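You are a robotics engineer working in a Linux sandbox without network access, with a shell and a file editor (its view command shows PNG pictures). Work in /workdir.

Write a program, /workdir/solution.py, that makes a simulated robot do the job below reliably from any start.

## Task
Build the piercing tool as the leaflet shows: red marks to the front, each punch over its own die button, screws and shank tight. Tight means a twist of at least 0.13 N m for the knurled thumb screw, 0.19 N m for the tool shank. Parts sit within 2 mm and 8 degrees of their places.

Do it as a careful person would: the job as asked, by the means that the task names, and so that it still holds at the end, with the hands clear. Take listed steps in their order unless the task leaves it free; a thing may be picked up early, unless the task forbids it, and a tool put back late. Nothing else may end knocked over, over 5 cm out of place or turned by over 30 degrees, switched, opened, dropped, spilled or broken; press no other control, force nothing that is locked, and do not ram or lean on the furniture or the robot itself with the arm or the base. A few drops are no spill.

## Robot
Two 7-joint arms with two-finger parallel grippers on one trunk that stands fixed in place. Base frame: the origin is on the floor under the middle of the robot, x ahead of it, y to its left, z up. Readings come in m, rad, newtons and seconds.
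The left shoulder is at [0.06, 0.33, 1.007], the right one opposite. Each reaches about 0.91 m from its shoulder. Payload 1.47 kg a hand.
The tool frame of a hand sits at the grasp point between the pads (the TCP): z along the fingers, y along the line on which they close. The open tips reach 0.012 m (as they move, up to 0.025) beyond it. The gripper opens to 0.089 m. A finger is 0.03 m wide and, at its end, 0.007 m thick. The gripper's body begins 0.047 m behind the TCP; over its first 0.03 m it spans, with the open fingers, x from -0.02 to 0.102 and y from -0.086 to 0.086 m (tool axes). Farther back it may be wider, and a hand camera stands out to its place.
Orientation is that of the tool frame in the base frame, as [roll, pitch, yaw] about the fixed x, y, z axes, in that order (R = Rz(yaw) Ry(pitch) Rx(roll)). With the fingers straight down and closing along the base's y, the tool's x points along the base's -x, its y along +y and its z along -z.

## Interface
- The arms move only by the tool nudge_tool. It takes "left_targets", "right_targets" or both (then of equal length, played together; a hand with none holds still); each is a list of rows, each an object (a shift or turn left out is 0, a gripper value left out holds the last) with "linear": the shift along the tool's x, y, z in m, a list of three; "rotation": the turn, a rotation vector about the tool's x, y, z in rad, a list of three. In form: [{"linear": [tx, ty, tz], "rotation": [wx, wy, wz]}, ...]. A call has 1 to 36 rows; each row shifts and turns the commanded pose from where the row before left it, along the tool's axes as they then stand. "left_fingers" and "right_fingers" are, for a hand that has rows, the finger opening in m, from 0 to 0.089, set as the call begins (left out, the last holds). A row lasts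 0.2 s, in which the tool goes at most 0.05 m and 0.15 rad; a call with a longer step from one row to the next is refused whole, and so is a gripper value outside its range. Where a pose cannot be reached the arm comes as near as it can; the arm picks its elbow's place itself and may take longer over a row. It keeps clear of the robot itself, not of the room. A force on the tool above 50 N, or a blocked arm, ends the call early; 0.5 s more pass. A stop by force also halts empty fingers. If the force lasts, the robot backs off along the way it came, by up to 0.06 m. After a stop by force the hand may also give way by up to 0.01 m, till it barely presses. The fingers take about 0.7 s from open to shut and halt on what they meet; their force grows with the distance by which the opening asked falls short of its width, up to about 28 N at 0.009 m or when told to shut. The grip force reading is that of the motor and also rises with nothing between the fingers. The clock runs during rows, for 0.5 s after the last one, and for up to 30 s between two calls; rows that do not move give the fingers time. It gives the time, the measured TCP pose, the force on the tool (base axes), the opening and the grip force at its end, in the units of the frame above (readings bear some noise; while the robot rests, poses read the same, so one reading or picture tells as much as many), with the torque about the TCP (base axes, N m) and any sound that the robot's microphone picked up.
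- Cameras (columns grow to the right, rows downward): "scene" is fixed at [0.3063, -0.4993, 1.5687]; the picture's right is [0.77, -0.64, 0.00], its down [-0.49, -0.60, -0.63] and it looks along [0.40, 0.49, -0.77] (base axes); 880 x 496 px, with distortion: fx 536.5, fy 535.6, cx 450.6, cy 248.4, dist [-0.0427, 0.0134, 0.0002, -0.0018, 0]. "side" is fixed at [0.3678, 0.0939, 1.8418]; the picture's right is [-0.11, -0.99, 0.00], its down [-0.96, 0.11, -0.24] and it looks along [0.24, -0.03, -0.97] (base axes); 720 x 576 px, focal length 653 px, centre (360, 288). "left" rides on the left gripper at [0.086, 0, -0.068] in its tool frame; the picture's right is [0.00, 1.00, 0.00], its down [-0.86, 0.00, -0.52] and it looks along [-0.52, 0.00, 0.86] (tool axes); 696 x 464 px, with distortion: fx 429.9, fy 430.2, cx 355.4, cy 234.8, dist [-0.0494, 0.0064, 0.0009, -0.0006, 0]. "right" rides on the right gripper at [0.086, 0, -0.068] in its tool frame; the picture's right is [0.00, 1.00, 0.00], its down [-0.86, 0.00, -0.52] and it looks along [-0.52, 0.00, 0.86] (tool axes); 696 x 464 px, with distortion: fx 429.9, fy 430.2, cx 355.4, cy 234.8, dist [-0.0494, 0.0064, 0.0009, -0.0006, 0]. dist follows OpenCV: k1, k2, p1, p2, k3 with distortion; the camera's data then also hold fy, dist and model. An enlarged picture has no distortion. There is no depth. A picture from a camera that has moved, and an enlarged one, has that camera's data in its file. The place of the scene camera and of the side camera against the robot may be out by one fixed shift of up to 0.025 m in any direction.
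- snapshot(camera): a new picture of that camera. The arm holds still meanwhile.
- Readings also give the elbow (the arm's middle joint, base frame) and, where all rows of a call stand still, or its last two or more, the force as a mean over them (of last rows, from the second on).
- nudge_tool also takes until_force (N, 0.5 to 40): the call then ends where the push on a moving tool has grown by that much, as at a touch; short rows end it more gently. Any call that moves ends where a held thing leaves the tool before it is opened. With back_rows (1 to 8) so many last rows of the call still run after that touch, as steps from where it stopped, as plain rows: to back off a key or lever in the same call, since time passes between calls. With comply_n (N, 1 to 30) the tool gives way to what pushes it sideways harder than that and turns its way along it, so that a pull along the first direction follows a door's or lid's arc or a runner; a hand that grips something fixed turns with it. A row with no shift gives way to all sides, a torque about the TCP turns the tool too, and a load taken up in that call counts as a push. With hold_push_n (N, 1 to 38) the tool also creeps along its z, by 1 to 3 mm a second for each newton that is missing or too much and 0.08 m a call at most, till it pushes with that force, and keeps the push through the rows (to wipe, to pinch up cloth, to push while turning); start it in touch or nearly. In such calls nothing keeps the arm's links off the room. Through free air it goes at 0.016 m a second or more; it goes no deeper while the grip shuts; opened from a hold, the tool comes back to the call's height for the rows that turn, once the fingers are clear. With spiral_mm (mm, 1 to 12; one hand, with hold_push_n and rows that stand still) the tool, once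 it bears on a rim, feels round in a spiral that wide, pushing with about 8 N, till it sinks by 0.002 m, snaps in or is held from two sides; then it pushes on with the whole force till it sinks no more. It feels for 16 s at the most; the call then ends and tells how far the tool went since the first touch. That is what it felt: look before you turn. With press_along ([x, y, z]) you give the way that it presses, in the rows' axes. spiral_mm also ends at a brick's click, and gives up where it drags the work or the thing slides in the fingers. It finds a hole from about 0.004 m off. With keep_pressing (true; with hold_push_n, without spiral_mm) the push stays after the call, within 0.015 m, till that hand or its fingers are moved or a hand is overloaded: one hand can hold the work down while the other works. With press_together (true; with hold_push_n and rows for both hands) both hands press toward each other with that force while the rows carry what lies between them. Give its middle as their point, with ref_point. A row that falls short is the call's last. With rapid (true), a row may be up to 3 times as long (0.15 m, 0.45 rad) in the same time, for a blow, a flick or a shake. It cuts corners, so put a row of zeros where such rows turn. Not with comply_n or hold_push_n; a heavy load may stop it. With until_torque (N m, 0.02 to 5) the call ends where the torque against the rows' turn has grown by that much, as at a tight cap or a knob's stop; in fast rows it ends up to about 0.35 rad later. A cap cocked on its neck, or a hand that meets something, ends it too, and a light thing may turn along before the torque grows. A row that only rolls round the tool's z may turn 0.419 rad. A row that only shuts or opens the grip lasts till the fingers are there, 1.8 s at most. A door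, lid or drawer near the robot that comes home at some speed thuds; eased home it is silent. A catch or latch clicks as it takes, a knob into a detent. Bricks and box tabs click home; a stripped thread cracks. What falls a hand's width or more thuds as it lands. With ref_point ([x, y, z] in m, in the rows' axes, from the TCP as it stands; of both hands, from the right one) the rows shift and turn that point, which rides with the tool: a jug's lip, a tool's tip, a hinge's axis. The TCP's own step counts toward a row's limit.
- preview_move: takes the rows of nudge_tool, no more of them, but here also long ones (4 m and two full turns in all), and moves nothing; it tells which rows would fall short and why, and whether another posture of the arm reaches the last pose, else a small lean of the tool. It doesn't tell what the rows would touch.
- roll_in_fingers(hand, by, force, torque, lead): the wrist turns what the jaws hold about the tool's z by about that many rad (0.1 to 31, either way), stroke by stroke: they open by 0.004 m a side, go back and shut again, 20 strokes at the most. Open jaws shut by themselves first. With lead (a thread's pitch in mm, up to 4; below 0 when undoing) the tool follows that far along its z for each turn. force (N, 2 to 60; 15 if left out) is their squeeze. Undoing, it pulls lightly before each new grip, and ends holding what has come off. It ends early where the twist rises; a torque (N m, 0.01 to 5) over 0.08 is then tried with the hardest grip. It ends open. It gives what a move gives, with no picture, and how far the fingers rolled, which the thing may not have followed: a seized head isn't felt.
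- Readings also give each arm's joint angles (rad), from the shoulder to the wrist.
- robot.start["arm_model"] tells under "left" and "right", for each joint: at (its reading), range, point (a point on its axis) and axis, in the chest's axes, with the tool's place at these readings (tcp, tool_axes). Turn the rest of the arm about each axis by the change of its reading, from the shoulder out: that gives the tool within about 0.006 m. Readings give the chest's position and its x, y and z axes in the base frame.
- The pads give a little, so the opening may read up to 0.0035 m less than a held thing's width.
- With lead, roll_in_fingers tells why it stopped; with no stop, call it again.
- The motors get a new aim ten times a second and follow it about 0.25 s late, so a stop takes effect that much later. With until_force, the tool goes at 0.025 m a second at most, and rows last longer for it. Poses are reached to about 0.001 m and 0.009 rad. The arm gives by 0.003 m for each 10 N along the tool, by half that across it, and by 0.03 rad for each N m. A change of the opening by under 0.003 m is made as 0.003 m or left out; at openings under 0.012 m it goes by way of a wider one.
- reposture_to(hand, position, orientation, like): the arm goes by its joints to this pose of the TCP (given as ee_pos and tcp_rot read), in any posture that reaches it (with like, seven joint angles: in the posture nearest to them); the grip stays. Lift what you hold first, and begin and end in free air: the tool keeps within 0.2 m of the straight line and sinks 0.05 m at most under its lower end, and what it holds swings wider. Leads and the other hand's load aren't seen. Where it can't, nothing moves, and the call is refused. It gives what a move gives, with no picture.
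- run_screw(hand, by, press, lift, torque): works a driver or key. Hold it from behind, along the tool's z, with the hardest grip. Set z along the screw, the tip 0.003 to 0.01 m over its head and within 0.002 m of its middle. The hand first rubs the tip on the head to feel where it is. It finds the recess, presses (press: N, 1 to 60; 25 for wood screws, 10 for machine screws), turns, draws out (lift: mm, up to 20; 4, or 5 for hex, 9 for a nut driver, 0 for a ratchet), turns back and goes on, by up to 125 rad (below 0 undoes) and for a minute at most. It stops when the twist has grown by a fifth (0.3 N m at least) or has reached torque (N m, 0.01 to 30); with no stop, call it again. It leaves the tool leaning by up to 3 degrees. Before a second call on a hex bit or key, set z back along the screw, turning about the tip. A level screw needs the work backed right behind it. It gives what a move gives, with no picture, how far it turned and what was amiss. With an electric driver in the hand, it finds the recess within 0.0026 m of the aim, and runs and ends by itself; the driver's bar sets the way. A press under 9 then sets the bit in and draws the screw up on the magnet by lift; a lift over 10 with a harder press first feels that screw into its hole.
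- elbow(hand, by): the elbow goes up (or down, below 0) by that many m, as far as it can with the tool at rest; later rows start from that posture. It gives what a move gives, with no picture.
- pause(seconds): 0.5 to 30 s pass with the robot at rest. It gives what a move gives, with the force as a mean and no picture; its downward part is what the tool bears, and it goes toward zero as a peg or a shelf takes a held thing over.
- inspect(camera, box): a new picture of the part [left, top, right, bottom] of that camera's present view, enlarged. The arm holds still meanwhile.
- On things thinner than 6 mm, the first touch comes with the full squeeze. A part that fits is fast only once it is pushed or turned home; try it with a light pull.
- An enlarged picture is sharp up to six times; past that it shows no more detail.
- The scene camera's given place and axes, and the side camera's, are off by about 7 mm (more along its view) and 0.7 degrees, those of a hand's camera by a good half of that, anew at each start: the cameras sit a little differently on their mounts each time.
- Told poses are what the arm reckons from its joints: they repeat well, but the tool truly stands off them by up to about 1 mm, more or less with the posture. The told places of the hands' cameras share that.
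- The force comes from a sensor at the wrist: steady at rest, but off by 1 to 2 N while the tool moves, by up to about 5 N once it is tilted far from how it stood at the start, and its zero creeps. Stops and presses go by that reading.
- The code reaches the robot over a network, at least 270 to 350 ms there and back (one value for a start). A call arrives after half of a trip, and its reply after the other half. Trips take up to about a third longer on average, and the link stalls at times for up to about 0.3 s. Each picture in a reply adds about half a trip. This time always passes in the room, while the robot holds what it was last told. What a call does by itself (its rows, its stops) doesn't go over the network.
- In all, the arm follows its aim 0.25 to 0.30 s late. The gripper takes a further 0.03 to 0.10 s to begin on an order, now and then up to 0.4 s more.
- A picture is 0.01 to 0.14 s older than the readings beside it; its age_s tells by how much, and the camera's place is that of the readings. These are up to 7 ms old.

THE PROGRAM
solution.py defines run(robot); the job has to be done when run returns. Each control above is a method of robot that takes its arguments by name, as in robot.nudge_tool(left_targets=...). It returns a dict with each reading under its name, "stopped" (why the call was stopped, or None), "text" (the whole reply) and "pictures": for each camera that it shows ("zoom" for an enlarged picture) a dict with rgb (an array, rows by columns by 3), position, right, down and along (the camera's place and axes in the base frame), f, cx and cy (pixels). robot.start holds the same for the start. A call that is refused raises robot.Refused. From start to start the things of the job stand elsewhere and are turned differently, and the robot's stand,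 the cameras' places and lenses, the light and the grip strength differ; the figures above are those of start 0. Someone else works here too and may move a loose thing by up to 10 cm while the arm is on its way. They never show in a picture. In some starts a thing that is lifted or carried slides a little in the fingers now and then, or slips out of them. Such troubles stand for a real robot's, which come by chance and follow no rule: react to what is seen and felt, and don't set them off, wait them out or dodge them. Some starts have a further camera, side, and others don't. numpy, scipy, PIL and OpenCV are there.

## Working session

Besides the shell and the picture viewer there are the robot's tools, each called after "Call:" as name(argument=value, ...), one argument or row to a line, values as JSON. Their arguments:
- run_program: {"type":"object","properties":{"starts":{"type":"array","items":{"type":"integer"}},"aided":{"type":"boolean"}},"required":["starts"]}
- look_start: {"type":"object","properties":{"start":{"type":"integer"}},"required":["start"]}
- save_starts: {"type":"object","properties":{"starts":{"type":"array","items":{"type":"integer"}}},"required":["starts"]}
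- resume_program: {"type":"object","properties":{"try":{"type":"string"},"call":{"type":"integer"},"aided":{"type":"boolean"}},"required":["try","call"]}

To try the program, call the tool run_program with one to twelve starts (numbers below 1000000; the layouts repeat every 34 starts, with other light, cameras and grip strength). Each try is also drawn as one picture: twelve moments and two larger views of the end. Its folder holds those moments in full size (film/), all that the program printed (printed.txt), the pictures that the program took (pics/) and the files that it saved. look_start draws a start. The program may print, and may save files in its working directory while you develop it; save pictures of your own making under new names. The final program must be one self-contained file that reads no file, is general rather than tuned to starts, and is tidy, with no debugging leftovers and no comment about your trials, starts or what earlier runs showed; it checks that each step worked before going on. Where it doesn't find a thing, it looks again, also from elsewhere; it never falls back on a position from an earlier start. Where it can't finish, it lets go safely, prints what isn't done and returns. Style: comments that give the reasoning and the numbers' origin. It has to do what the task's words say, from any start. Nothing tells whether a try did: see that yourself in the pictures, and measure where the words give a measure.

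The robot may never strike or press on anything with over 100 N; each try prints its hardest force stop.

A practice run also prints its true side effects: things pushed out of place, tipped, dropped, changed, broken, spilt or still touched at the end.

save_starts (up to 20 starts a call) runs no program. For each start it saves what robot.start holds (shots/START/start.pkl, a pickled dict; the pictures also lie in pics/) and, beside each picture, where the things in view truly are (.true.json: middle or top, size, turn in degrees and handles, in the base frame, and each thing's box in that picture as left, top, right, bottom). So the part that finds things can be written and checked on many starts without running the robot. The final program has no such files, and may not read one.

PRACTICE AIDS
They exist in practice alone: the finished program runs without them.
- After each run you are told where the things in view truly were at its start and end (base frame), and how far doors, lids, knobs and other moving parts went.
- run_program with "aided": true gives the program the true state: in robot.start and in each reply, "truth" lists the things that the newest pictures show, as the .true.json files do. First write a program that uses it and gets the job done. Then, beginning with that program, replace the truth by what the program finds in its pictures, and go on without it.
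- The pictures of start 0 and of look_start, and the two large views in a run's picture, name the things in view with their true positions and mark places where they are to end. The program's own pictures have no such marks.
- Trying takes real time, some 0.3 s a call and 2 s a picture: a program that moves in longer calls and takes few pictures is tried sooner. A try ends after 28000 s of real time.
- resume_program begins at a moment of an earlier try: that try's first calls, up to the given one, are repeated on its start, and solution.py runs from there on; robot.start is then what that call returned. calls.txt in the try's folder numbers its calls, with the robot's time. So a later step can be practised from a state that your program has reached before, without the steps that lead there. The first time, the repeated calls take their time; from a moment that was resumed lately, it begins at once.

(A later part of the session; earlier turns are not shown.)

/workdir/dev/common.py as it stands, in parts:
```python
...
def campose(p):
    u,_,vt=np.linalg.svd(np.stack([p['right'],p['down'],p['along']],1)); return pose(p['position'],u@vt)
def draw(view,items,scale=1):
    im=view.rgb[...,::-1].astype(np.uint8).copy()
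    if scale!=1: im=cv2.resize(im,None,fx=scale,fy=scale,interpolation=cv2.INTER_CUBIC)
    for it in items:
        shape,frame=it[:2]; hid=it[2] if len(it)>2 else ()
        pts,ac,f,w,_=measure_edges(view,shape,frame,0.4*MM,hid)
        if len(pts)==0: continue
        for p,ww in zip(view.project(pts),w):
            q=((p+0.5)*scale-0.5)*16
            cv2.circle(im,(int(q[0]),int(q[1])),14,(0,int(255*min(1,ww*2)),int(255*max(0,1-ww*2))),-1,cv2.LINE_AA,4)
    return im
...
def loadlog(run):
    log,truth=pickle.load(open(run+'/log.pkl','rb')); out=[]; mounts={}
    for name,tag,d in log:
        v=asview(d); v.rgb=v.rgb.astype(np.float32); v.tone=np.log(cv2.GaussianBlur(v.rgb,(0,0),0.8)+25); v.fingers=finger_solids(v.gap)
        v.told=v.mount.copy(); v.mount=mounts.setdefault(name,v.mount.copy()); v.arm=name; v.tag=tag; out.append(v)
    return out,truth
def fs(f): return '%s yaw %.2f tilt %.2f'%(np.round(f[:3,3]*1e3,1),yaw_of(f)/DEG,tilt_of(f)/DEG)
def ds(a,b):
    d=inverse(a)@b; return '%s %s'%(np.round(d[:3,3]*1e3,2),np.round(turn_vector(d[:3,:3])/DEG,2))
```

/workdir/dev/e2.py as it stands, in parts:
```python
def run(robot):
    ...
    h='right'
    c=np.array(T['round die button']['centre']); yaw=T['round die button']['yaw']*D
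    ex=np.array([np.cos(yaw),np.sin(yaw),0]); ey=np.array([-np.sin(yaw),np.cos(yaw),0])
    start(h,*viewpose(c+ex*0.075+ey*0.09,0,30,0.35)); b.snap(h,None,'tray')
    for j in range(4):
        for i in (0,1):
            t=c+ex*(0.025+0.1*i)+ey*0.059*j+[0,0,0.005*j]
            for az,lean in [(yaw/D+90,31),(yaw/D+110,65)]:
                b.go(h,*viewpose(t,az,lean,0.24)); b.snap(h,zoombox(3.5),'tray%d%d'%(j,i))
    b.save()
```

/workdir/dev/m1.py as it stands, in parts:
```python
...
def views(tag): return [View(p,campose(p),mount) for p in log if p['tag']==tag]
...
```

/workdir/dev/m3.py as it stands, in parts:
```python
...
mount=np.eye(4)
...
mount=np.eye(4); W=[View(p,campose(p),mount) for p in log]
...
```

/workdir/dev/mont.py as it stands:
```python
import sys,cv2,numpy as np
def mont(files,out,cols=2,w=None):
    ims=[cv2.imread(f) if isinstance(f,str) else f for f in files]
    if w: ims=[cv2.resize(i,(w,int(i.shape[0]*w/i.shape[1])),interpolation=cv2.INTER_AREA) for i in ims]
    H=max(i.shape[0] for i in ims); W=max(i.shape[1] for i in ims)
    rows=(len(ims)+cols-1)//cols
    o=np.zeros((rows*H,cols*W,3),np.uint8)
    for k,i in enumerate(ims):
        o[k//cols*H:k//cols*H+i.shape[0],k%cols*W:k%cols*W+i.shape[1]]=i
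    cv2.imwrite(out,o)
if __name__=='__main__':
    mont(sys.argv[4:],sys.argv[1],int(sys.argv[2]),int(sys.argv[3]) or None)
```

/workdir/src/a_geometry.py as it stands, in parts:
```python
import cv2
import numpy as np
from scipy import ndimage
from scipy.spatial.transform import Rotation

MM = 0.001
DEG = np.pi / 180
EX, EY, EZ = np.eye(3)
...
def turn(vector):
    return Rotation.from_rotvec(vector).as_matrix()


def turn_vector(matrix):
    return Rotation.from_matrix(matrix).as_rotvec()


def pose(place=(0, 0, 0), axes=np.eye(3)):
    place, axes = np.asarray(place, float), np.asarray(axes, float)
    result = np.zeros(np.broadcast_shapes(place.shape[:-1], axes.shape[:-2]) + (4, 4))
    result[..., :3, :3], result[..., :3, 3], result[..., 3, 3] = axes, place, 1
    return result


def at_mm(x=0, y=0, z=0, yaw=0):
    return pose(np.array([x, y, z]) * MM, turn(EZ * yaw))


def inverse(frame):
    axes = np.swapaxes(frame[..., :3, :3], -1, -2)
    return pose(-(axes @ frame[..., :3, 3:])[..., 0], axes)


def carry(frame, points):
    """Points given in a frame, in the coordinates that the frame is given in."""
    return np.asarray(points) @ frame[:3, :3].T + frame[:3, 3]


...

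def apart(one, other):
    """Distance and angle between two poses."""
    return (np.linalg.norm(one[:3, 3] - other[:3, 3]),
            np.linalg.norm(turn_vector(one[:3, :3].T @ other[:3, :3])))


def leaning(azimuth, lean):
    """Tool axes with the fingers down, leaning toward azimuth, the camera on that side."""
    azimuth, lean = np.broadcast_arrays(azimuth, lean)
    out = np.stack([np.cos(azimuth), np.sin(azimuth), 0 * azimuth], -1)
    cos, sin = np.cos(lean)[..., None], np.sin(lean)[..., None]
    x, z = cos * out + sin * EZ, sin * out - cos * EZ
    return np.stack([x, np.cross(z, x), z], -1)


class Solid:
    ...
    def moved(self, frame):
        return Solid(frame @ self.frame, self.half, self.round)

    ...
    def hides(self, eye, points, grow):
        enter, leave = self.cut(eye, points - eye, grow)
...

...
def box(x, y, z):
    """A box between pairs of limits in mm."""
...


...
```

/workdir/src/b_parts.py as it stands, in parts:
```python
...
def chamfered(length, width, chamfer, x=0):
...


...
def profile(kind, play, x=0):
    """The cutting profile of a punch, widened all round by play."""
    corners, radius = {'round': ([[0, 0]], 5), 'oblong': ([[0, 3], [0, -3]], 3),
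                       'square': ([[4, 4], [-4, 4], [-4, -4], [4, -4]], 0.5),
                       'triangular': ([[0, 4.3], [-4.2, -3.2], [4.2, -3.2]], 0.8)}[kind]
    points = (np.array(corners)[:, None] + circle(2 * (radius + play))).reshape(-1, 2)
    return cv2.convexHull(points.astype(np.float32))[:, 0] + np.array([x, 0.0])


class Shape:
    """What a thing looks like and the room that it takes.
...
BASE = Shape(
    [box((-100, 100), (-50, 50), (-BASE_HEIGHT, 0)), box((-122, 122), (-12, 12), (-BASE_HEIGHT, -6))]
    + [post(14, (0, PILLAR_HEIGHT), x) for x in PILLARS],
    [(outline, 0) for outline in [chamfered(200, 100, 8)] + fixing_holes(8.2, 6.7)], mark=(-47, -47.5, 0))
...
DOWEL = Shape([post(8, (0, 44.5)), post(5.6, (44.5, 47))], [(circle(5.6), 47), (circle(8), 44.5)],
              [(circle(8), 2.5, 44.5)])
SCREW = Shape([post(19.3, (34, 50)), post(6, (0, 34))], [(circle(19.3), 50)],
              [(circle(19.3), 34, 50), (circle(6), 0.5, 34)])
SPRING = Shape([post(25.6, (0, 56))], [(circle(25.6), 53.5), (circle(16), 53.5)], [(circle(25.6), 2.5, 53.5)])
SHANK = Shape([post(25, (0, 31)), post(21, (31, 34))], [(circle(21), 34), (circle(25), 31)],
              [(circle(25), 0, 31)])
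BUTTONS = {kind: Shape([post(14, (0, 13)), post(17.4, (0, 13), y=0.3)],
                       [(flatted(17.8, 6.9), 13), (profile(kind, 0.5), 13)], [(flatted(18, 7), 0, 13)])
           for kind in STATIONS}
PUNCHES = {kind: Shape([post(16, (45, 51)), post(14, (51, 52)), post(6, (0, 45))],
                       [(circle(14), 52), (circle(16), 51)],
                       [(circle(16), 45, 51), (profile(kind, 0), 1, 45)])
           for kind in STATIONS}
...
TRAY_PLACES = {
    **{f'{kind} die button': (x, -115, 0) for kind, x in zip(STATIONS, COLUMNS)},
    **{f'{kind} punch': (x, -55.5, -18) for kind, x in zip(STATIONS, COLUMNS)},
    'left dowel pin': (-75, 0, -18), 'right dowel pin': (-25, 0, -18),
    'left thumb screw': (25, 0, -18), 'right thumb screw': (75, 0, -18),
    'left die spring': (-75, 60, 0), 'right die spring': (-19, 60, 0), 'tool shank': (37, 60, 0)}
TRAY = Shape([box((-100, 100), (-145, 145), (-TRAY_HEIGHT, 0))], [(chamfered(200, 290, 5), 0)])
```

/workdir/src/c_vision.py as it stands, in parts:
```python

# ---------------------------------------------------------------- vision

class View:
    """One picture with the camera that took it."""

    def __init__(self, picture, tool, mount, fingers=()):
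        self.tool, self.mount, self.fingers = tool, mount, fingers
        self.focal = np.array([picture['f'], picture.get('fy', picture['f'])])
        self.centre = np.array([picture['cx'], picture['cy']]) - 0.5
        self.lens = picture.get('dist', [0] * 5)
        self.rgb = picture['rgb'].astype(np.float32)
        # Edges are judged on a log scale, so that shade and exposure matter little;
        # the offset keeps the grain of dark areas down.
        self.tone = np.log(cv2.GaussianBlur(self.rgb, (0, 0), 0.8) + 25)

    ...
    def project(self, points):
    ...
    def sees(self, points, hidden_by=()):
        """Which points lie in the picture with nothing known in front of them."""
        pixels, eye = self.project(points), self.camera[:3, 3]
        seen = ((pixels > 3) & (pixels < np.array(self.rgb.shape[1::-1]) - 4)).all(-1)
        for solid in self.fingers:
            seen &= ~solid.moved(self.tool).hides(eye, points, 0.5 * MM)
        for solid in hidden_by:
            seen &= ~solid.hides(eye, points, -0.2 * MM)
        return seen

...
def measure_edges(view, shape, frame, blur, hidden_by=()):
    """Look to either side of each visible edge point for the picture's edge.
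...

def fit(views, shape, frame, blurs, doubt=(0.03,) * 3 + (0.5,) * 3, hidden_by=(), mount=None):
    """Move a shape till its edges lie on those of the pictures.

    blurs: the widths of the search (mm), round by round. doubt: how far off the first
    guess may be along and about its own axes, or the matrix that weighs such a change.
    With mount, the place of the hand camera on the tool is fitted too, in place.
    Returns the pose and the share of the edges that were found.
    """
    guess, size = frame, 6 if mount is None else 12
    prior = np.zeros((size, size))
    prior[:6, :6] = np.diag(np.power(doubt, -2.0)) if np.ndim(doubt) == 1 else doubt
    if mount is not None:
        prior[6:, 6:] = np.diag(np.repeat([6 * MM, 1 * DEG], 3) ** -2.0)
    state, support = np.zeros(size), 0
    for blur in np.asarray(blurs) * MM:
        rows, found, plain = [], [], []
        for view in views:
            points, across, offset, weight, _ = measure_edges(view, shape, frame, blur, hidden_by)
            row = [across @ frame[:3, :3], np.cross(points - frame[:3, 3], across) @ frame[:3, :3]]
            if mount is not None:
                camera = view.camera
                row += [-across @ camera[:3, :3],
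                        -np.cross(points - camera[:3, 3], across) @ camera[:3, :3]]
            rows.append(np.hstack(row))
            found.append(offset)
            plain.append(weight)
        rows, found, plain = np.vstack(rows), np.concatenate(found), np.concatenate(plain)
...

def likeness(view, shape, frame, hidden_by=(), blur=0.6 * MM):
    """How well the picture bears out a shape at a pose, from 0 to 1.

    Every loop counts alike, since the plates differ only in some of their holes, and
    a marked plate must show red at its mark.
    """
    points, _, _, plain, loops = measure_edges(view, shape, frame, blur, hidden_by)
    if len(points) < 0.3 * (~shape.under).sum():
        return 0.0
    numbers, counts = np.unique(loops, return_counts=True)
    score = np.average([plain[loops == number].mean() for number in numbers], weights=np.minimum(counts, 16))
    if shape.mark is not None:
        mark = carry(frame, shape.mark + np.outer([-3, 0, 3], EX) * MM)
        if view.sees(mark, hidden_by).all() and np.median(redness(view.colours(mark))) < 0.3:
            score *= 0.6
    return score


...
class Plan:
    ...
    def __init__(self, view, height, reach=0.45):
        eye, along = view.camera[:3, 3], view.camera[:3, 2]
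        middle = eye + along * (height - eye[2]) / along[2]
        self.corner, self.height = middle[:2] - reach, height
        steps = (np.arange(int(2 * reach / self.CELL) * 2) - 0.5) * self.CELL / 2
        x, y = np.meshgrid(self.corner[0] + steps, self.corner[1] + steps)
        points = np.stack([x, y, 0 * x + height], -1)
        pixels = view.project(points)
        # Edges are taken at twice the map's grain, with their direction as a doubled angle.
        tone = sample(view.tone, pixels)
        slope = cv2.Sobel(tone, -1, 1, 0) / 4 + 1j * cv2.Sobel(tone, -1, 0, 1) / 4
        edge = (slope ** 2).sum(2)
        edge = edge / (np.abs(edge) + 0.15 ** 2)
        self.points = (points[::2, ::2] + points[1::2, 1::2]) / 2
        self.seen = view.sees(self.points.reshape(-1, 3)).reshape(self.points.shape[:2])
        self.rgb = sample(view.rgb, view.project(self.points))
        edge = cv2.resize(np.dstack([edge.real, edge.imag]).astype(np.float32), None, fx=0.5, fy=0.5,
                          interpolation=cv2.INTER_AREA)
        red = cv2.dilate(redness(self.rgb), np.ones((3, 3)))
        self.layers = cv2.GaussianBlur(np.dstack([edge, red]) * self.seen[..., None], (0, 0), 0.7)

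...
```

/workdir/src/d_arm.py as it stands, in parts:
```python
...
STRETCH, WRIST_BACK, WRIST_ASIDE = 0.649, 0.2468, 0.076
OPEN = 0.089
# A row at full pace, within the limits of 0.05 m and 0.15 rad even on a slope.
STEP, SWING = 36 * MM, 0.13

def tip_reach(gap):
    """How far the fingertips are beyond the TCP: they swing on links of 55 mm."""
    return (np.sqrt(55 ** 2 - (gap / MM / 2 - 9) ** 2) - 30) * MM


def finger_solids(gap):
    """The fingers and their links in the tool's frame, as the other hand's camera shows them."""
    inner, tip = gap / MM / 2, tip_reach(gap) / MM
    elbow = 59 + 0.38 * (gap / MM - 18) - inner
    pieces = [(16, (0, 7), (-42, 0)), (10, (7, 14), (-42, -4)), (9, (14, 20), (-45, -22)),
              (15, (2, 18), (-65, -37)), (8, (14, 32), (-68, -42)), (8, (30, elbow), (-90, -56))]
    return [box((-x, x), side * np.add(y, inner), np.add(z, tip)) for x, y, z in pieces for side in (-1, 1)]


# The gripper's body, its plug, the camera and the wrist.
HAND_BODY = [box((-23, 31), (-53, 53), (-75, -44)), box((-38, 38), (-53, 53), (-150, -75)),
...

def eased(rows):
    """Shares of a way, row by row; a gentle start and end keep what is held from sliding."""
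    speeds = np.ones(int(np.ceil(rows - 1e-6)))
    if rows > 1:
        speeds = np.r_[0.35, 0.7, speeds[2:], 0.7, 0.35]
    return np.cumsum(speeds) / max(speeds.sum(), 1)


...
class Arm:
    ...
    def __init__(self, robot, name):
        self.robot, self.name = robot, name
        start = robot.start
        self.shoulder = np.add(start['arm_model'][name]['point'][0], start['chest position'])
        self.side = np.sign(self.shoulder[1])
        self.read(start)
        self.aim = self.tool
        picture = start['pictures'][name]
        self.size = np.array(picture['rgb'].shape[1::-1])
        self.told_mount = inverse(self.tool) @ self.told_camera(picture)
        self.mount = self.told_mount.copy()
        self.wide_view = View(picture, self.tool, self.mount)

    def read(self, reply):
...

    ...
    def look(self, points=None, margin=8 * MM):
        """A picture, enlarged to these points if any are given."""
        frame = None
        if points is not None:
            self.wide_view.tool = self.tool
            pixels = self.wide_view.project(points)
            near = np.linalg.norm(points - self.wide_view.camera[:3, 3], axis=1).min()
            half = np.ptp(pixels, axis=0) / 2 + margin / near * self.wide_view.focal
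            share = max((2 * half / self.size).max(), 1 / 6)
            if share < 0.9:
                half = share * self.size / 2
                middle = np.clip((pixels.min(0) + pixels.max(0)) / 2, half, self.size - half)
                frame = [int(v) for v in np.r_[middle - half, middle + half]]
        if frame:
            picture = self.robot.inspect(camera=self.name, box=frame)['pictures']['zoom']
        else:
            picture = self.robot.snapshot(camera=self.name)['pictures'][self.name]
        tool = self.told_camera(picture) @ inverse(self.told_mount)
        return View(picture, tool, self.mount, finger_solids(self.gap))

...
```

View /workdir/v/a.png

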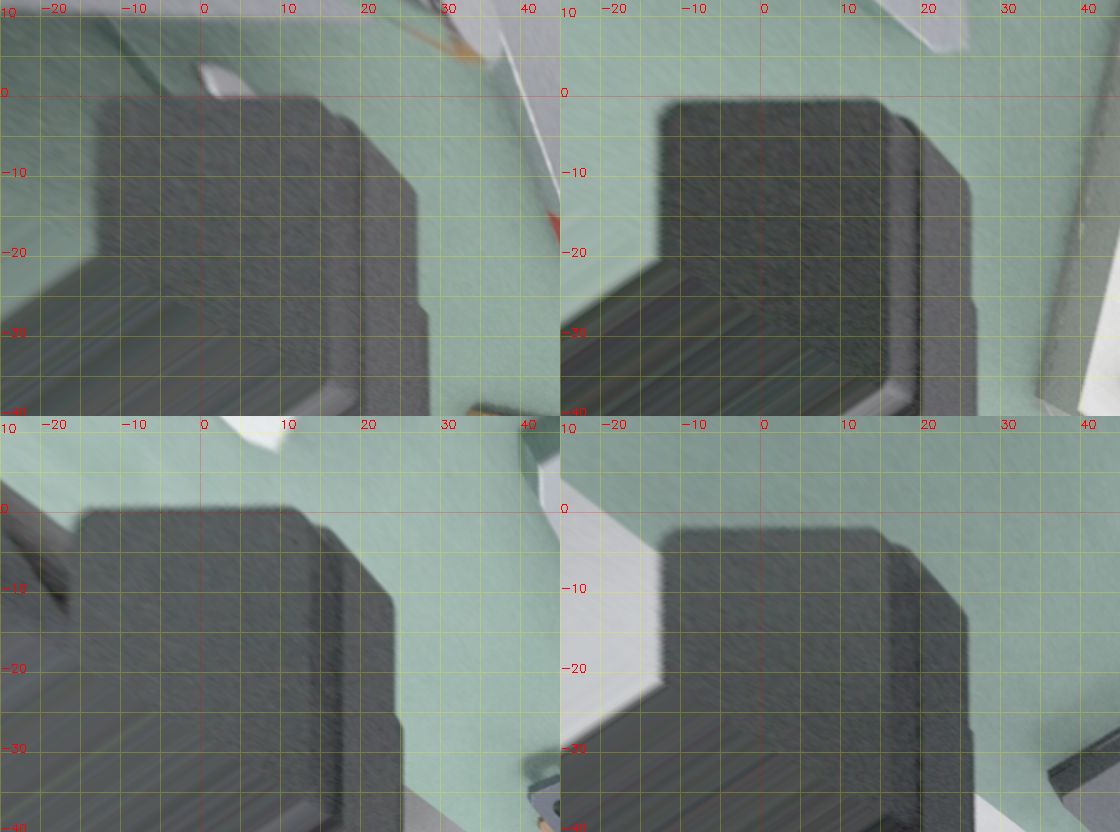

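```bash
cd /workdir; python3 - <<'E'
p='src/c_vision.py'; s=open(p).read()
old=s[s.index("def fit(views"):s.index("def likeness(")]
new='''def fit(views, shape, frame, blurs, doubt=FREE, hidden_by=(), mount=None):
    """Move a shape till its edges lie on those of the pictures.

    blurs: the widths of the search (mm), round by round. doubt: how far off the first
    guess may be along and about its own axes, or the matrix that weighs such a change.
    With mount, the place of the hand camera on the tool is fitted too, in place; the
    pads, which every picture shows at a known place, help with that.
    Returns the pose and the share of the edges that were found.
    """
    guess, size = frame, 6 if mount is None else 12
    prior = np.zeros((size, size))
    prior[:6, :6] = np.diag(np.power(doubt, -2.0)) if np.ndim(doubt) == 1 else doubt
    if mount is not None:
        prior[6:, 6:] = np.diag(np.repeat([6 * MM, 1 * DEG], 3) ** -2.0)
    state, support = np.zeros(size), 0
    for blur in np.asarray(blurs) * MM:
        rows, found, plain = [], [], []
        for view in views:
            subjects = [(shape, frame, view.fingers + list(hidden_by))]
            if mount is not None:
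                subjects += [(PAD, view.tool @ pad, []) for pad in pad_frames(view.gap)]
            for subject, where, screens in subjects:
                points, across, offset, weight, _ = measure_edges(view, subject, where, blur, screens)
                row = leverage(points, across, frame) * (subject is shape)
                rows.append(row if mount is None else np.hstack([row, -leverage(points, across, view.camera)]))
                found.append(offset)
                plain.append(weight)
        rows, found, plain = np.vstack(rows), np.concatenate(found), np.concatenate(plain)
        if len(found) < 12:
            return guess, 0.0
        change = np.zeros(size)
        for _ in range(4):
            miss = found - rows @ change
            # Neighbouring points share their errors, so each counts as if it were 2 blurs off.
            weight = plain / (1 + (miss / (0.5 * blur)) ** 2) / (2 * blur) ** 2
            change = np.linalg.solve((rows.T * weight) @ rows + prior,
                                     (rows.T * weight) @ found - prior @ state)
        state += change
        frame = frame @ pose(change[:3], turn(change[3:6]))
        if mount is not None:
            mount[:] = mount @ pose(change[6:9], turn(change[9:]))
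        support = plain.mean()
    return frame, support


'''
s=s.replace(old,'''def leverage(points, directions, frame):
    """How far points go in these directions for each shift along, and turn about, a frame's axes."""
    return np.hstack([directions @ frame[:3, :3], np.cross(points - frame[:3, 3], directions) @ frame[:3, :3]])


'''+new)
s=s.replace("# ---------------------------------------------------------------- vision\n","""# ---------------------------------------------------------------- vision
# How far a first guess may be off, along (m) and about (rad) the thing's own axes.
FREE = (0.03, 0.03, 0.03, 0.5, 0.5, 0.5)
LEVEL = (0.03, 0.03, 0.03, 1e-4, 1e-4, 0.5)

""")
s=s.replace('''    def __init__(self, picture, tool, mount, fingers=()):
        self.tool, self.mount, self.fingers = tool, mount, fingers
''','''    def __init__(self, picture, tool, mount, gap):
        self.tool, self.mount, self.gap = tool, mount, gap
        self.fingers = [solid.moved(tool) for solid in finger_solids(gap)]
''')
s=s.replace('''        for solid in self.fingers:
            seen &= ~solid.moved(self.tool).hides(eye, points, 0.5 * MM)
''','')
s=s.replace("measure_edges(view, shape, frame, blur, hidden_by)\n    if len(points) < 0.3","measure_edges(view, shape, frame, blur, view.fingers + list(hidden_by))\n    if len(points) < 0.3")
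s=s.replace("if view.sees(mark, hidden_by).all()","if view.sees(mark, view.fingers + list(hidden_by)).all()")
s=s.replace("view.sees(self.points.reshape(-1, 3))","view.sees(self.points.reshape(-1, 3), view.fingers)")
open(p,'w').write(s)

p='src/d_arm.py'; s=open(p).read()
hand=s[s.index("def tip_reach"):s.index("def eased")]
s=s.replace(hand,'').replace("OPEN = 0.089\n","")
s=s.replace("View(picture, self.tool, self.mount)","View(picture, self.tool, self.mount, self.gap)").replace("finger_solids(self.gap))","self.gap)")
open(p,'w').write(s)
hand=hand.replace("pieces = [(16, (0, 7), (-42, 0)),","pieces = [(15.2, (-0.2, 3), (-42, 0.3)), (16.3, (2, 7), (-42, -1)),")
hand=hand.replace("# The gripper's body,",'''def pad_frames(gap):
    """The middles of the two pads, x as the tool's, y toward the tips."""
    return [pose([0, side * gap / 2, tip_reach(gap) - 19 * MM], turn(EX * np.pi / 2)) for side in (-1, 1)]


PAD = Shape([box((-15, 15), (-19, 19), (0, 0))], [(chamfered(30, 38, 1), 0)])
# The gripper's body,''')
open('src/b_parts.py','a').write("\n\n# ---------------------------------------------------------------- the hand\nOPEN = 0.089\n\n\n"+hand.rstrip()+"\n")
p='dev/common.py'; s=open(p).read()
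s=s.replace("v.fingers=finger_solids(v.gap)","v.fingers=[q.moved(v.tool) for q in finger_solids(v.gap)]").replace("0.4*MM,hid)","0.4*MM,list(hid)+(view.fingers if shape is not PAD else []))")
open(p,'w').write(s)
E
cat > dev/m6.py <<'E'
from common import *
vs,truth=loadlog('runs/009_start0')
for arm in ('left','right'):
  for tags in (('base','first','survey'),('base',)):
    V=[v for v in vs if v.arm==arm and v.tag in tags]
    m=V[0].mount; m[:]=V[0].told; t=time.time()
    f,s=fit(V,BASE,at_mm(712,30,762,-90*DEG),[3,3,2,1.5,1,0.7,0.5,0.4]+[0.3]*4,LEVEL,mount=m)
    print(arm,fs(f),round(s,2),ds(V[0].told,m),round(time.time()-t,1))
    for v in V:
        g,s=fit([v],BASE,f,[0.7,0.5,0.3,0.3],LEVEL); print('    ',ds(f,g),round(s,2))
E
python3 dev/m6.py; cat dev/m3.py | head -30
```

```text
left [710.6  30.8 762.2] yaw -90.01 tilt 0.00 0.66 [-1.39  2.18  1.6 ] [-0.03 -0.51  0.25] 0.4
     [ 0.43 -0.33  1.03] [ 0.    0.   -0.11] 0.77
     [1.22 0.03 0.88] [-0.   -0.   -0.08] 0.76
     [-0.5   0.23  0.81] [-0.    0.   -0.07] 0.83
     [ 0.01  0.01 -0.15] [0.   0.   0.02] 0.74
     [ 0.35 -0.37  1.26] [-0.   -0.   -0.12] 0.83
     [-0.02  0.62  1.3 ] [-0.    0.   -0.04] 0.79
     [-1.15 -0.16  0.92] [ 0.   -0.   -0.28] 0.97
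     [-1.29 -0.99  1.65] [ 0.   0.  -0.3] 0.97
     [ 0.63 -0.18  0.79] [0.   0.   0.14] 0.76
left [712.3  29.2 763.4] yaw -89.46 tilt 0.00 0.75 [-0.36  0.95  1.02] [ 0.21 -0.6  -0.41] 0.2
     [-0.    0.11  0.09] [-0.   -0.    0.04] 0.82
     [0.17 0.11 0.29] [-0.    0.    0.05] 0.83
     [-0.04 -0.33  0.3 ] [0.   0.   0.18] 0.74
     [-0.11 -0.11 -0.  ] [-0.   -0.   -0.05] 0.83
right [711.   30.6 761.5] yaw -89.92 tilt 0.00 0.74 [-0.74  3.21  2.82] [ 0.67 -0.08  0.19] 0.3
     [-0.14  0.03 -0.5 ] [ 0.    0.   -0.04] 0.79
     [-0.    0.04  0.09] [ 0.   -0.   -0.02] 0.86
     [ 0.02 -0.08  0.1 ] [ 0.   -0.    0.05] 0.77
     [ 0.03 -0.04  0.09] [-0.    0.    0.01] 0.84
     [ 0.27  0.05 -0.59] [ 0.   -0.    0.06] 0.82
     [ 0.18 -0.45  0.81] [ 0.   -0.    0.11] 0.84
right [711.1  30.5 761.5] yaw -89.83 tilt 0.00 0.75 [-1.19  2.95  2.81] [0.62 0.05 0.1 ] 0.2
     [-0.08  0.02 -0.36] [ 0.    0.   -0.03] 0.8
     [-0.04  0.03 -0.05] [ 0.   -0.   -0.02] 0.86
     [ 0.05 -0.08  0.17] [ 0.   -0.    0.02] 0.76
     [-0.02 -0.01  0.16] [-0.    0.    0.04] 0.84
from common import *
log=pickle.load(open('/workdir/runs/004_start2/log.pkl','rb'))
mount=np.eye(4)
V={}
for p in log:
    if p['tag'].startswith('tray'): V.setdefault(p['tag'],[]).append(View(p,campose(p),mount))
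loops=[(chamfered(200,260,5)+[0,0],0)]
for i,s in enumerate(STATIONS):
    x=-75+50*i
    loops+=[(flatted(17.6,6.8,x)+[0,-100],13),(profile(s,0.5,x)+[0,-100],13),(circle(16,x,-40.5),33)]
loops+=[(circle(5.6,x,15.5),29) for x in(-75,-25)]
TR=Shape([box((-100,100),(-130,130),(-24,0))],loops)
yaw=-102*DEG
F0=pose([0.614,-0.127,0.764],turn(EZ*yaw))@at_mm(75,100)
al=sum(V.values(),[])
F,s=fit(al[:9],TR,F0,[4,4,3,3,3,2,2,2,1,1,1,1,.6,.6,.6,.4,.4,.4,.4],[.01]*3+[.001,.001,.02],mount=mount)
print((F[:3,3]-F0[:3,3])*1e3,yaw_of(F)/DEG,s,mount[:3,3]*1e3,turn_vector(mount[:3,:3])/DEG)
ims=[rectify(V['tray'][0],F,(-110,110),(-140,140),2.4)]
def side(v,x,y,zr,w=17,ppm=9):
    c=carry(F,np.array([x,y,0])*MM); d=v.camera[:3,3]-c; d[2]=0; d=unit(d)
    return rectify(v,pose(c,np.stack([np.cross(EZ,d),EZ,d],1)),(-w,w),zr,ppm,5,gamma=0.8)
row=[side(V['tray10'][1],-75,-40.5,(-5,65),13),side(V['tray20'][1],-75,15.5,(-5,65),8),side(V['tray21'][1],25,15.5,(-5,65),14),side(V['tray30'][1],-25,75.5,(-5,65)),side(V['tray31'][1],25,75.5,(-5,65))]
a=np.hstack(row)
tops=[rectify(V[t][0],F@at_mm(0,0,z),(x-16,x+16),(y-16,y+16),7,5,0.8) for t,x,y,z in [('tray10',-75,-40.5,34),('tray20',-75,15.5,29),('tray21',25,15.5,34),('tray30',-25,75.5,56),('tray31',25,75.5,40)]]
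b=np.hstack(tops)
W=max(a.shape[1],b.shape[1]); pad=lambda i:np.pad(i,((0,0),(0,W-i.shape[1]),(0,0)))
cv2.imwrite('/workdir/v/a.png',np.vstack([pad(a),pad(b)]))
pickle.dump((F,mount),open('/tmp/tray.pkl','wb'))
# left camera, start 0
log=loadpics('/workdir/runs/006_start0')[4:]
```

```bash
cd /workdir; python3 - <<'E'
p='src/c_vision.py'; s=open(p).read()
old=s[s.index("def leverage("):s.index("def likeness(")]
new='''# support: the share of the edges that were found. spread: the covariance of the pose in its own axes.
Fit = namedtuple('Fit', 'frame support spread')


def fit(views, shape, frame, blurs, doubt=FREE, hidden_by=()):
    """Move a shape till its edges lie on those of the pictures.

    blurs: the widths of the search (mm), round by round. doubt: how far off the first
    guess may be along and about its own axes, or the covariance of that.
    """
    spread = np.diag(np.square(doubt)) if np.ndim(doubt) == 1 else doubt
    result, prior, state = Fit(frame, 0.0, spread), np.linalg.inv(spread), np.zeros(6)
    for blur in np.asarray(blurs) * MM:
        measured = [measure_edges(view, shape, frame, blur, view.fingers + list(hidden_by)) for view in views]
        points, across, found, plain, _ = map(np.concatenate, zip(*measured))
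        if len(found) < 12:
            break
        rows = np.hstack([across @ frame[:3, :3], np.cross(points - frame[:3, 3], across) @ frame[:3, :3]])
        change = np.zeros(6)
        for _ in range(4):
            # Neighbouring points share their errors, so each counts as if it were 2 blurs off.
            weight = plain / (1 + ((found - rows @ change) / (0.5 * blur)) ** 2) / (2 * blur) ** 2
            spread = np.linalg.inv((rows.T * weight) @ rows + prior)
            change = spread @ ((rows.T * weight) @ found - prior @ state)
        state += change
        frame = changed(frame, change)
        result = Fit(frame, plain.mean(), spread)
    return result


def calibrate(views, base):
    """Find where the camera of these views sits on its tool, in place, and return the base's pose.

    Each view shows the level base from another side, and the open pads at their known
    place. Told poses are off by up to 1 mm, which each view is allowed for itself.
    """
    mount, sightings = views[0].mount, []
    for view in views:
        bare = copy(view)
        bare.fingers = []
        for shape, guess, slack in ((BASE, base, (0.6 * MM, 0.1 * DEG)), (PADS, view.tool @ PADS_ON_TOOL, (0.7 * MM, DEG))):
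            found = fit([view if shape is BASE else bare], shape, guess, SEARCH, (0.01,) * 3 + (0.03,) * 3)
            if found.support > 0.3:
                weigh = np.linalg.cholesky(np.linalg.inv(found.spread + np.diag(np.repeat(slack, 3) ** 2))).T
                sightings.append((view.tool, inverse(view.camera) @ found.frame, shape is BASE, weigh))

    def poses(state):
        return changed(mount, state[:6]), changed(base, np.insert(state[6:], 3, [0, 0]))

    def misses(state):
        camera, place = poses(state)
        return np.concatenate([state[:6] / np.repeat([5 * MM, DEG], 3)] + [
            weigh @ difference(tool @ camera @ seen, place if is_base else tool @ PADS_ON_TOOL)
            for tool, seen, is_base, weigh in sightings])
    mount[:], base = poses(least_squares(misses, np.zeros(10), loss='soft_l1', x_scale=MM).x)
    return base


'''
s=s.replace(old,new)
s=s.replace("LEVEL = (0.03, 0.03, 0.03, 1e-4, 1e-4, 0.5)\n","LEVEL = (0.03, 0.03, 0.03, 1e-4, 1e-4, 0.5)\n# Widths of the search for edges (mm), round by round, from a rough and from a good guess.\nSEARCH = (3, 3, 2, 2, 1.4, 1, 0.7, 0.5, 0.35, 0.3, 0.3)\nREFINE = (1, 0.7, 0.5, 0.35, 0.25, 0.2, 0.2)\n")
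open(p,'w').write(s)
p='src/a_geometry.py'; s=open(p).read()
s=s.replace("import cv2\n","from collections import namedtuple\nfrom copy import copy\n\nimport cv2\n").replace("from scipy.spatial","from scipy.optimize import least_squares\nfrom scipy.spatial")
old=s[s.index("def apart("):s.index("def leaning(")]
s=s.replace(old,'''def changed(frame, change):
    """A pose shifted along and turned about its own axes by six numbers."""
    return frame @ pose(change[:3], turn(change[3:]))


def difference(one, other):
    """The six numbers that change one pose into the other."""
    step = inverse(one) @ other
    return np.r_[step[:3, 3], turn_vector(step[:3, :3])]


def apart(one, other):
    """Distance and angle between two poses."""
    return np.linalg.norm(difference(one, other).reshape(2, 3), axis=1)


''')
open(p,'w').write(s)
p='src/b_parts.py'; s=open(p).read()
old=s[s.index("def pad_frames"):s.index("# The gripper's body,")]
s=s.replace(old,'''# The faces of the two open pads, in a frame between them with y toward the tips.
PADS = Shape([box((-15, 15), (-19, 19), (z, z)) for z in (-44.45, 44.45)],
             [(chamfered(30, 38, 1), z) for z in (-44.45, 44.45)])
PADS_ON_TOOL = pose(EZ * (tip_reach(OPEN) - 19 * MM), turn(EX * np.pi / 2))
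''')
open(p,'w').write(s)
E
sed -i 's/if shape is not PAD else/if shape is not PADS else/' dev/common.py
cat > dev/m6.py <<'E'
from common import *
vs,truth=loadlog('runs/009_start0')
for arm in ('left','right'):
  for tags in (('base','first','survey'),('base','first'),('base',)):
    V=[v for v in vs if v.arm==arm and v.tag in tags]
    m=V[0].mount; m[:]=V[0].told; t=time.time()
    f=calibrate(V,at_mm(712,30,762,-90*DEG))
    print(arm,fs(f),ds(V[0].told,m),round(time.time()-t,1))
    if len(tags)==3:
      for v in V:
        g=fit([v],BASE,f,SEARCH,LEVEL); b=copy(v); b.fingers=[]; h=fit([b],PADS,v.tool@PADS_ON_TOOL,SEARCH,[0.01]*3+[1e-4]*3)
        print('    ',ds(f,g.frame),round(g.support,2),ds(v.tool@PADS_ON_TOOL,h.frame),round(h.support,2))
E
python3 dev/m6.py
```

```text
left [711.5  29.7 764. ] yaw -89.91 tilt 0.00 [-0.75 -0.5   0.25] [-0.32 -0.42  0.07] 0.4
     [ 0.79 -0.29  0.33] [ 0.    0.   -0.03] 0.79 [ 3.19 -0.24 -3.46] [ 0. -0.  0.] 0.75
     [ 1.4   0.45 -0.28] [-0.   -0.    0.02] 0.82 [ 2.53  0.   -1.19] [ 0. -0.  0.] 0.46
     [ 0.06 -0.62  0.14] [-0.    0.    0.01] 0.83 [ 5.15  0.11 -2.06] [ 0. -0.  0.] 0.78
     [ 0.08 -0.76 -0.48] [0.   0.   0.02] 0.76 [ 4.7   0.69 -1.74] [ 0. -0.  0.] 0.75
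     [ 0.78 -0.21  0.32] [-0.   -0.   -0.01] 0.83 [ 5.16 -0.76 -2.07] [0. 0. 0.] 0.79
     [1.62 0.88 2.73] [0.   0.   0.02] 0.81 [ 1.04  0.   -2.13] [ 0. -0.  0.] 0.66
     [-1.02  1.05  1.97] [ 0.   -0.    0.02] 0.97 [ 2.65 -0.   -3.12] [-0. -0.  0.] 0.74
     [-1.15  0.45  0.82] [ 0.    0.   -0.04] 0.97 [ 0.96  0.   -2.13] [ 0. -0.  0.] 0.76
     [ 0.56 -0.36  0.58] [0.   0.   0.12] 0.77 [ 2.91  0.29 -3.29] [-0.  0. -0.] 0.65
left [712.   28.9 764.1] yaw -89.30 tilt 0.00 [-0.02 -0.44  0.36] [-0.13 -0.53 -0.55] 0.3
left [712.1  28.5 764.1] yaw -89.12 tilt 0.00 [-0.12 -0.21  0.25] [ 0.   -0.47 -0.73] 0.2
right [710.3  29.7 761.4] yaw -89.93 tilt 0.00 [-1.76  4.17  2.58] [0.64 0.2  0.18] 0.3
     [-0.84 -0.43 -0.06] [-0.    0.   -0.04] 0.81 [ 1.97 -1.11 -0.34] [-0.  0. -0.] 0.74
     [0.26 0.49 0.18] [ 0.   -0.   -0.02] 0.85 [ 0.92  0.04 -1.15] [-0. -0. -0.] 0.64
     [-0.12 -0.21 -0.11] [ 0.   -0.   -0.02] 0.75 [ 1.17  0.11 -0.93] [-0. -0.  0.] 0.71
     [-0.05 -0.01  0.81] [-0.    0.    0.07] 0.85 [ 0.05 -0.56 -1.72] [-0. -0. -0.] 0.85
     [ 1.03 -0.39  1.95] [ 0.  0. -0.] 0.82 [ 2.01 -0.48 -0.37] [ 0. -0. -0.] 0.77
     [ 0.3  -1.22  1.13] [-0.    0.    0.14] 0.82 [ 2.   -1.08 -0.37] [-0. -0. -0.] 0.81
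right [710.7  30.3 761.2] yaw -89.90 tilt 0.00 [-2.41  4.71  2.98] [0.88 0.27 0.16] 0.2
right [710.7  30.3 761.2] yaw -89.90 tilt 0.00 [-2.41  4.71  2.98] [0.88 0.27 0.16] 0.2
```

```bash
cd /workdir; python3 - <<'E'
p='src/b_parts.py'; s=open(p).read()
old=s[s.index("# The faces of the two open pads"):s.index("PADS_ON_TOOL")]
s=s.replace(old,'''# The two edges of each open pad that the hand camera sees against the room, in a
# frame between the pads with y toward the tips.
PADS = Shape([box((-15, 15), (-19, 19), (z, z)) for z in (-44.45, 44.45)],
             [(np.array(edge), z) for z in (-44.45, 44.45) for edge in ([[-15, 2], [-15, 16]], [[-12, 19], [12, 19]])])
''')
open(p,'w').write(s)
p='src/c_vision.py'; s=open(p).read()
old=s[s.index("def calibrate("):s.index("    def poses(state)")]
s=s.replace(old,'''def calibrate(views, base):
    """Find where the camera of these views sits on its tool, in place, and return the base's pose.

    Each view shows the level base from another side, and the open pads at their known
    place. Told poses are off by up to 1 mm and bevels blur the base's size, hence its
    distance, so every sighting is allowed that much for itself.
    """
    mount, sightings = views[0].mount, []
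    for view in views:
        bare = copy(view)
        bare.fingers = []
        for shape, guess in ((BASE, base), (PADS, view.tool @ PADS_ON_TOOL)):
            found = fit([view if shape is BASE else bare], shape, guess, SEARCH, (0.01,) * 3 + (0.02,) * 3)
            sight = np.r_[carry(inverse(found.frame), view.camera[:3, 3]), 0, 0, 0] * 0.008
            slack = np.diag(np.square([0.5 * MM] * 3 + [DEG, DEG, 0.1 * DEG if shape is BASE else DEG]))
            if found.support > 0.3:
                weigh = np.linalg.cholesky(np.linalg.inv(found.spread + slack + np.outer(sight, sight))).T
                sightings.append((view.tool, inverse(view.camera) @ found.frame, shape is BASE, weigh))

''')
open(p,'w').write(s)
E
python3 dev/m6.py
```

```text
left [711.5  30.4 762.6] yaw -90.00 tilt 0.00 [-3.47  0.14  1.01] [-0.24 -0.08  0.16] 0.3
     [ 1.08 -0.46  1.52] [ 0.  0. -0.] 0.78 [0. 0. 0.] [0. 0. 0.] 0.0
     [ 1.16  0.21 -0.45] [-0.   -0.    0.11] 0.79 [0. 0. 0.] [0. 0. 0.] 0.0
     [-0.12  0.06  1.08] [-0.    0.    0.01] 0.83 [0. 0. 0.] [0. 0. 0.] 0.0
     [-0.28 -0.14  0.2 ] [ 0.    0.   -0.06] 0.76 [0. 0. 0.] [0. 0. 0.] 0.0
     [ 0.46 -0.16  0.95] [-0.   -0.    0.06] 0.83 [0. 0. 0.] [0. 0. 0.] 0.0
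     [1.41 0.65 3.39] [ 0.    0.   -0.09] 0.81 [0. 0. 0.] [0. 0. 0.] 0.0
     [-1.24  0.11  3.78] [ 0.   -0.   -0.11] 0.97 [0. 0. 0.] [0. 0. 0.] 0.0
     [-1.22 -0.29  3.24] [ 0.    0.   -0.07] 0.97 [0. 0. 0.] [0. 0. 0.] 0.0
     [ 0.89 -0.78  2.42] [0.   0.   0.23] 0.76 [0. 0. 0.] [0. 0. 0.] 0.0
left [711.8  30.1 762.9] yaw -89.86 tilt 0.00 [-2.76  0.37  1.29] [-0.11 -0.22  0.03] 0.2
left [712.   29.3 763.2] yaw -89.47 tilt 0.00 [-1.67  0.46  1.25] [ 0.03 -0.32 -0.36] 0.1
right [711.1  30.8 761.5] yaw -90.05 tilt 0.00 [-2.01  0.07  2.1 ] [0.04 0.13 0.3 ] 0.2
     [-0.24 -0.02  0.27] [ 0.    0.   -0.04] 0.81 [0. 0. 0.] [0. 0. 0.] 0.0
     [ 0.21  0.04 -0.47] [ 0.   -0.    0.06] 0.87 [0. 0. 0.] [0. 0. 0.] 0.0
     [ 0.17 -0.19  0.24] [0.   0.   0.09] 0.78 [0. 0. 0.] [0. 0. 0.] 0.0
     [0.14 0.13 0.85] [-0.    0.    0.01] 0.83 [0. 0. 0.] [0. 0. 0.] 0.0
     [ 0.85 -0.28  2.62] [0.   0.   0.01] 0.83 [0. 0. 0.] [0. 0. 0.] 0.0
     [ 0.6  -0.98  0.49] [-0.    0.    0.15] 0.84 [0. 0. 0.] [0. 0. 0.] 0.0
right [711.   30.6 761.3] yaw -89.93 tilt 0.00 [-2.15  0.67  2.56] [0.15 0.2  0.18] 0.1
right [711.   30.6 761.3] yaw -89.93 tilt 0.00 [-2.15  0.67  2.56] [0.15 0.2  0.18] 0.1
```

```bash
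cd /workdir; sed -i 's/PADS = Shape(\[box((-15, 15), (-19, 19), (z, z)) for z in (-44.45, 44.45)\],/PADS = Shape([box((-15, 15), (-19, 19), (z, 1.06 * z)) for z in (-44.45, 44.45)],/' src/b_parts.py; python3 dev/m6.py
```

```text
left [711.6  30.4 761.8] yaw -90.02 tilt 0.00 [-3.48  0.58  2.16] [-0.16 -0.09  0.17] 0.5
     [ 1.09 -0.43  1.21] [0. 0. 0.] 0.78 [ 0.27 -0.22 -0.11] [-0.  0.  0.] 0.99
     [ 1.17  0.1  -0.78] [-0.   -0.    0.11] 0.79 [ 0.2  -0.21 -0.19] [-0.  0.  0.] 0.92
     [-0.1  -0.03  0.78] [-0.    0.    0.01] 0.83 [ 0.17  0.05 -0.07] [-0.  0.  0.] 0.81
     [-0.04  0.29  0.01] [ 0.    0.   -0.05] 0.76 [ 0.21 -0.16 -0.1 ] [-0.  0.  0.] 0.95
     [ 0.35 -0.61  0.65] [-0.   -0.    0.05] 0.83 [ 0.22 -0.2  -0.12] [-0.  0.  0.] 0.86
     [1.39 0.77 2.76] [ 0.    0.   -0.09] 0.81 [ 0.35 -0.29 -0.1 ] [-0.  0.  0.] 0.95
     [-1.21  0.09  3.18] [ 0.   -0.   -0.16] 0.97 [ 0.38 -0.27 -0.09] [-0.  0.  0.] 0.98
     [-1.29 -0.47  3.1 ] [ 0.   -0.   -0.14] 0.97 [-0.03 -0.19 -0.12] [-0.  0.  0.] 0.88
     [ 0.93 -0.82  2.35] [0.   0.   0.24] 0.75 [ 0.28 -0.23 -0.11] [-0.  0.  0.] 0.98
left [712.   30.3 762.6] yaw -89.97 tilt 0.00 [-3.24  0.72  1.94] [-0.02 -0.18  0.14] 0.3
left [712.2  30.2 762.8] yaw -89.90 tilt 0.00 [-3.11  0.74  1.79] [ 0.04 -0.22  0.09] 0.3
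right [710.8  30.7 760.7] yaw -90.04 tilt 0.00 [-1.96  1.6   3.34] [0.3  0.11 0.29] 0.4
     [-0.44 -0.03 -0.23] [ 0.    0.   -0.04] 0.81 [ 0.31 -0.25  0.01] [ 0. -0.  0.] 0.99
     [ 0.19  0.05 -0.32] [ 0. -0.  0.] 0.86 [ 0.26 -0.21 -0.01] [ 0. -0.  0.] 0.99
     [-0.26  0.23  0.09] [ 0.   -0.    0.06] 0.77 [ 0.1  -0.17  0.03] [-0.  0.  0.] 0.96
     [ 0.25 -0.24  0.53] [-0.    0.    0.03] 0.84 [ 0.07 -0.27 -0.09] [ 0. -0.  0.] 0.97
     [0.46 0.11 0.95] [0.   0.   0.03] 0.83 [ 0.17 -0.2   0.04] [ 0. -0.  0.] 0.98
     [ 0.61 -0.8   0.88] [-0.    0.    0.15] 0.84 [ 0.2  -0.18 -0.02] [ 0. -0.  0.] 0.91
right [711.1  30.6 761. ] yaw -89.96 tilt 0.00 [-2.16  1.69  3.43] [0.38 0.19 0.22] 0.3
right [711.1  30.6 761. ] yaw -89.96 tilt 0.00 [-2.16  1.69  3.43] [0.38 0.19 0.22] 0.3
```

```bash
cd /workdir; cat > dev/m7.py <<'E'
from common import *
log=pickle.load(open('/workdir/runs/004_start2/log.pkl','rb'))
F,mount=pickle.load(open('/tmp/tray.pkl','rb'))
V={}
for p in log:
    if p['tag'].startswith('tray'):
        v=View(p,campose(p),mount,0.089); v.fingers=[]; V.setdefault(p['tag'],[]).append(v)
F=F@at_mm(0,15)
def shp(n):
    k=n.split()
    return {'button':BUTTONS.get(k[0]),'punch':PUNCHES.get(k[0]),'pin':DOWEL,'screw':SCREW,'spring':SPRING,'shank':SHANK}[k[-1]]
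out=[]
for n,pl in TRAY_PLACES.items():
    j=[-115,-55.5,0,60].index(pl[1]); i=int(pl[0]>0)
    vs=V['tray%d%d'%(j,i)]; s=shp(n); g=F@at_mm(*pl)
    hid=[q.moved(F) for q in TRAY.solids]
    r=fit(vs,s,g,SEARCH[2:]+(0.2,0.2),[0.005]*3+[0.01,0.01,0.1],hid)
    print('%-22s'%n,ds(g,r.frame),round(r.support,2))
    if n.split()[0] in('round','triangular','left','tool'):
      for v in vs:
        im=draw(v,[(s,r.frame,hid)],2); px=v.project(carry(r.frame,s.hull))*2; c=((px.min(0)+px.max(0))/2).astype(int)
        im=np.pad(im,((300,300),(300,300),(0,0))); h=200 if 'button' not in n else 120
        out.append(cv2.resize(im[c[1]+300-h-20:c[1]+300+h+20,c[0]+300-h*3//4:c[0]+300+h*3//4],(240,352)))
mont(out,'v/a.png',6)
E
python3 dev/m7.py
```

```text
round die button       [-0.05 -0.3   0.3 ] [0.05 0.03 1.68] 0.66
square die button      [-0.1  -0.23 -0.03] [-0.08 -0.1  -0.61] 0.7
oblong die button      [ 0.02 -0.12  0.33] [0.07 0.14 0.45] 0.68
triangular die button  [-0.03 -0.18  0.32] [-0.02 -0.1  -0.48] 0.77
round punch            [0.27 0.4  0.13] [ 0.1  -0.   -0.35] 0.6
square punch           [ 0.26  0.21 -0.11] [ 0.02 -0.06  0.56] 0.64
oblong punch           [ 0.18  0.65 -0.17] [ 0.02 -0.02  1.67] 0.66
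triangular punch       [ 0.07  0.52 -0.34] [-0.04  0.11  1.13] 0.66
left dowel pin         [ 0.21 -0.08  0.75] [ 0.14  0.02 -0.19] 0.64
right dowel pin        [ 0.02 -0.23  0.58] [ 0.01  0.03 -0.14] 0.57
left thumb screw       [-0.06  0.24  0.5 ] [ 0.03 -0.07 -0.32] 0.57
right thumb screw      [-0.07  0.04  0.68] [-0.05  0.09 -0.29] 0.58
left die spring        [-0.2   0.05  0.07] [ 0.36  0.1  -0.12] 0.72
right die spring       [ 1.89 -0.15  0.05] [ 0.28  0.11 -0.17] 0.71
tool shank             [ 2.78 -0.12  1.31] [-0.01  0.06  0.26] 0.31
```

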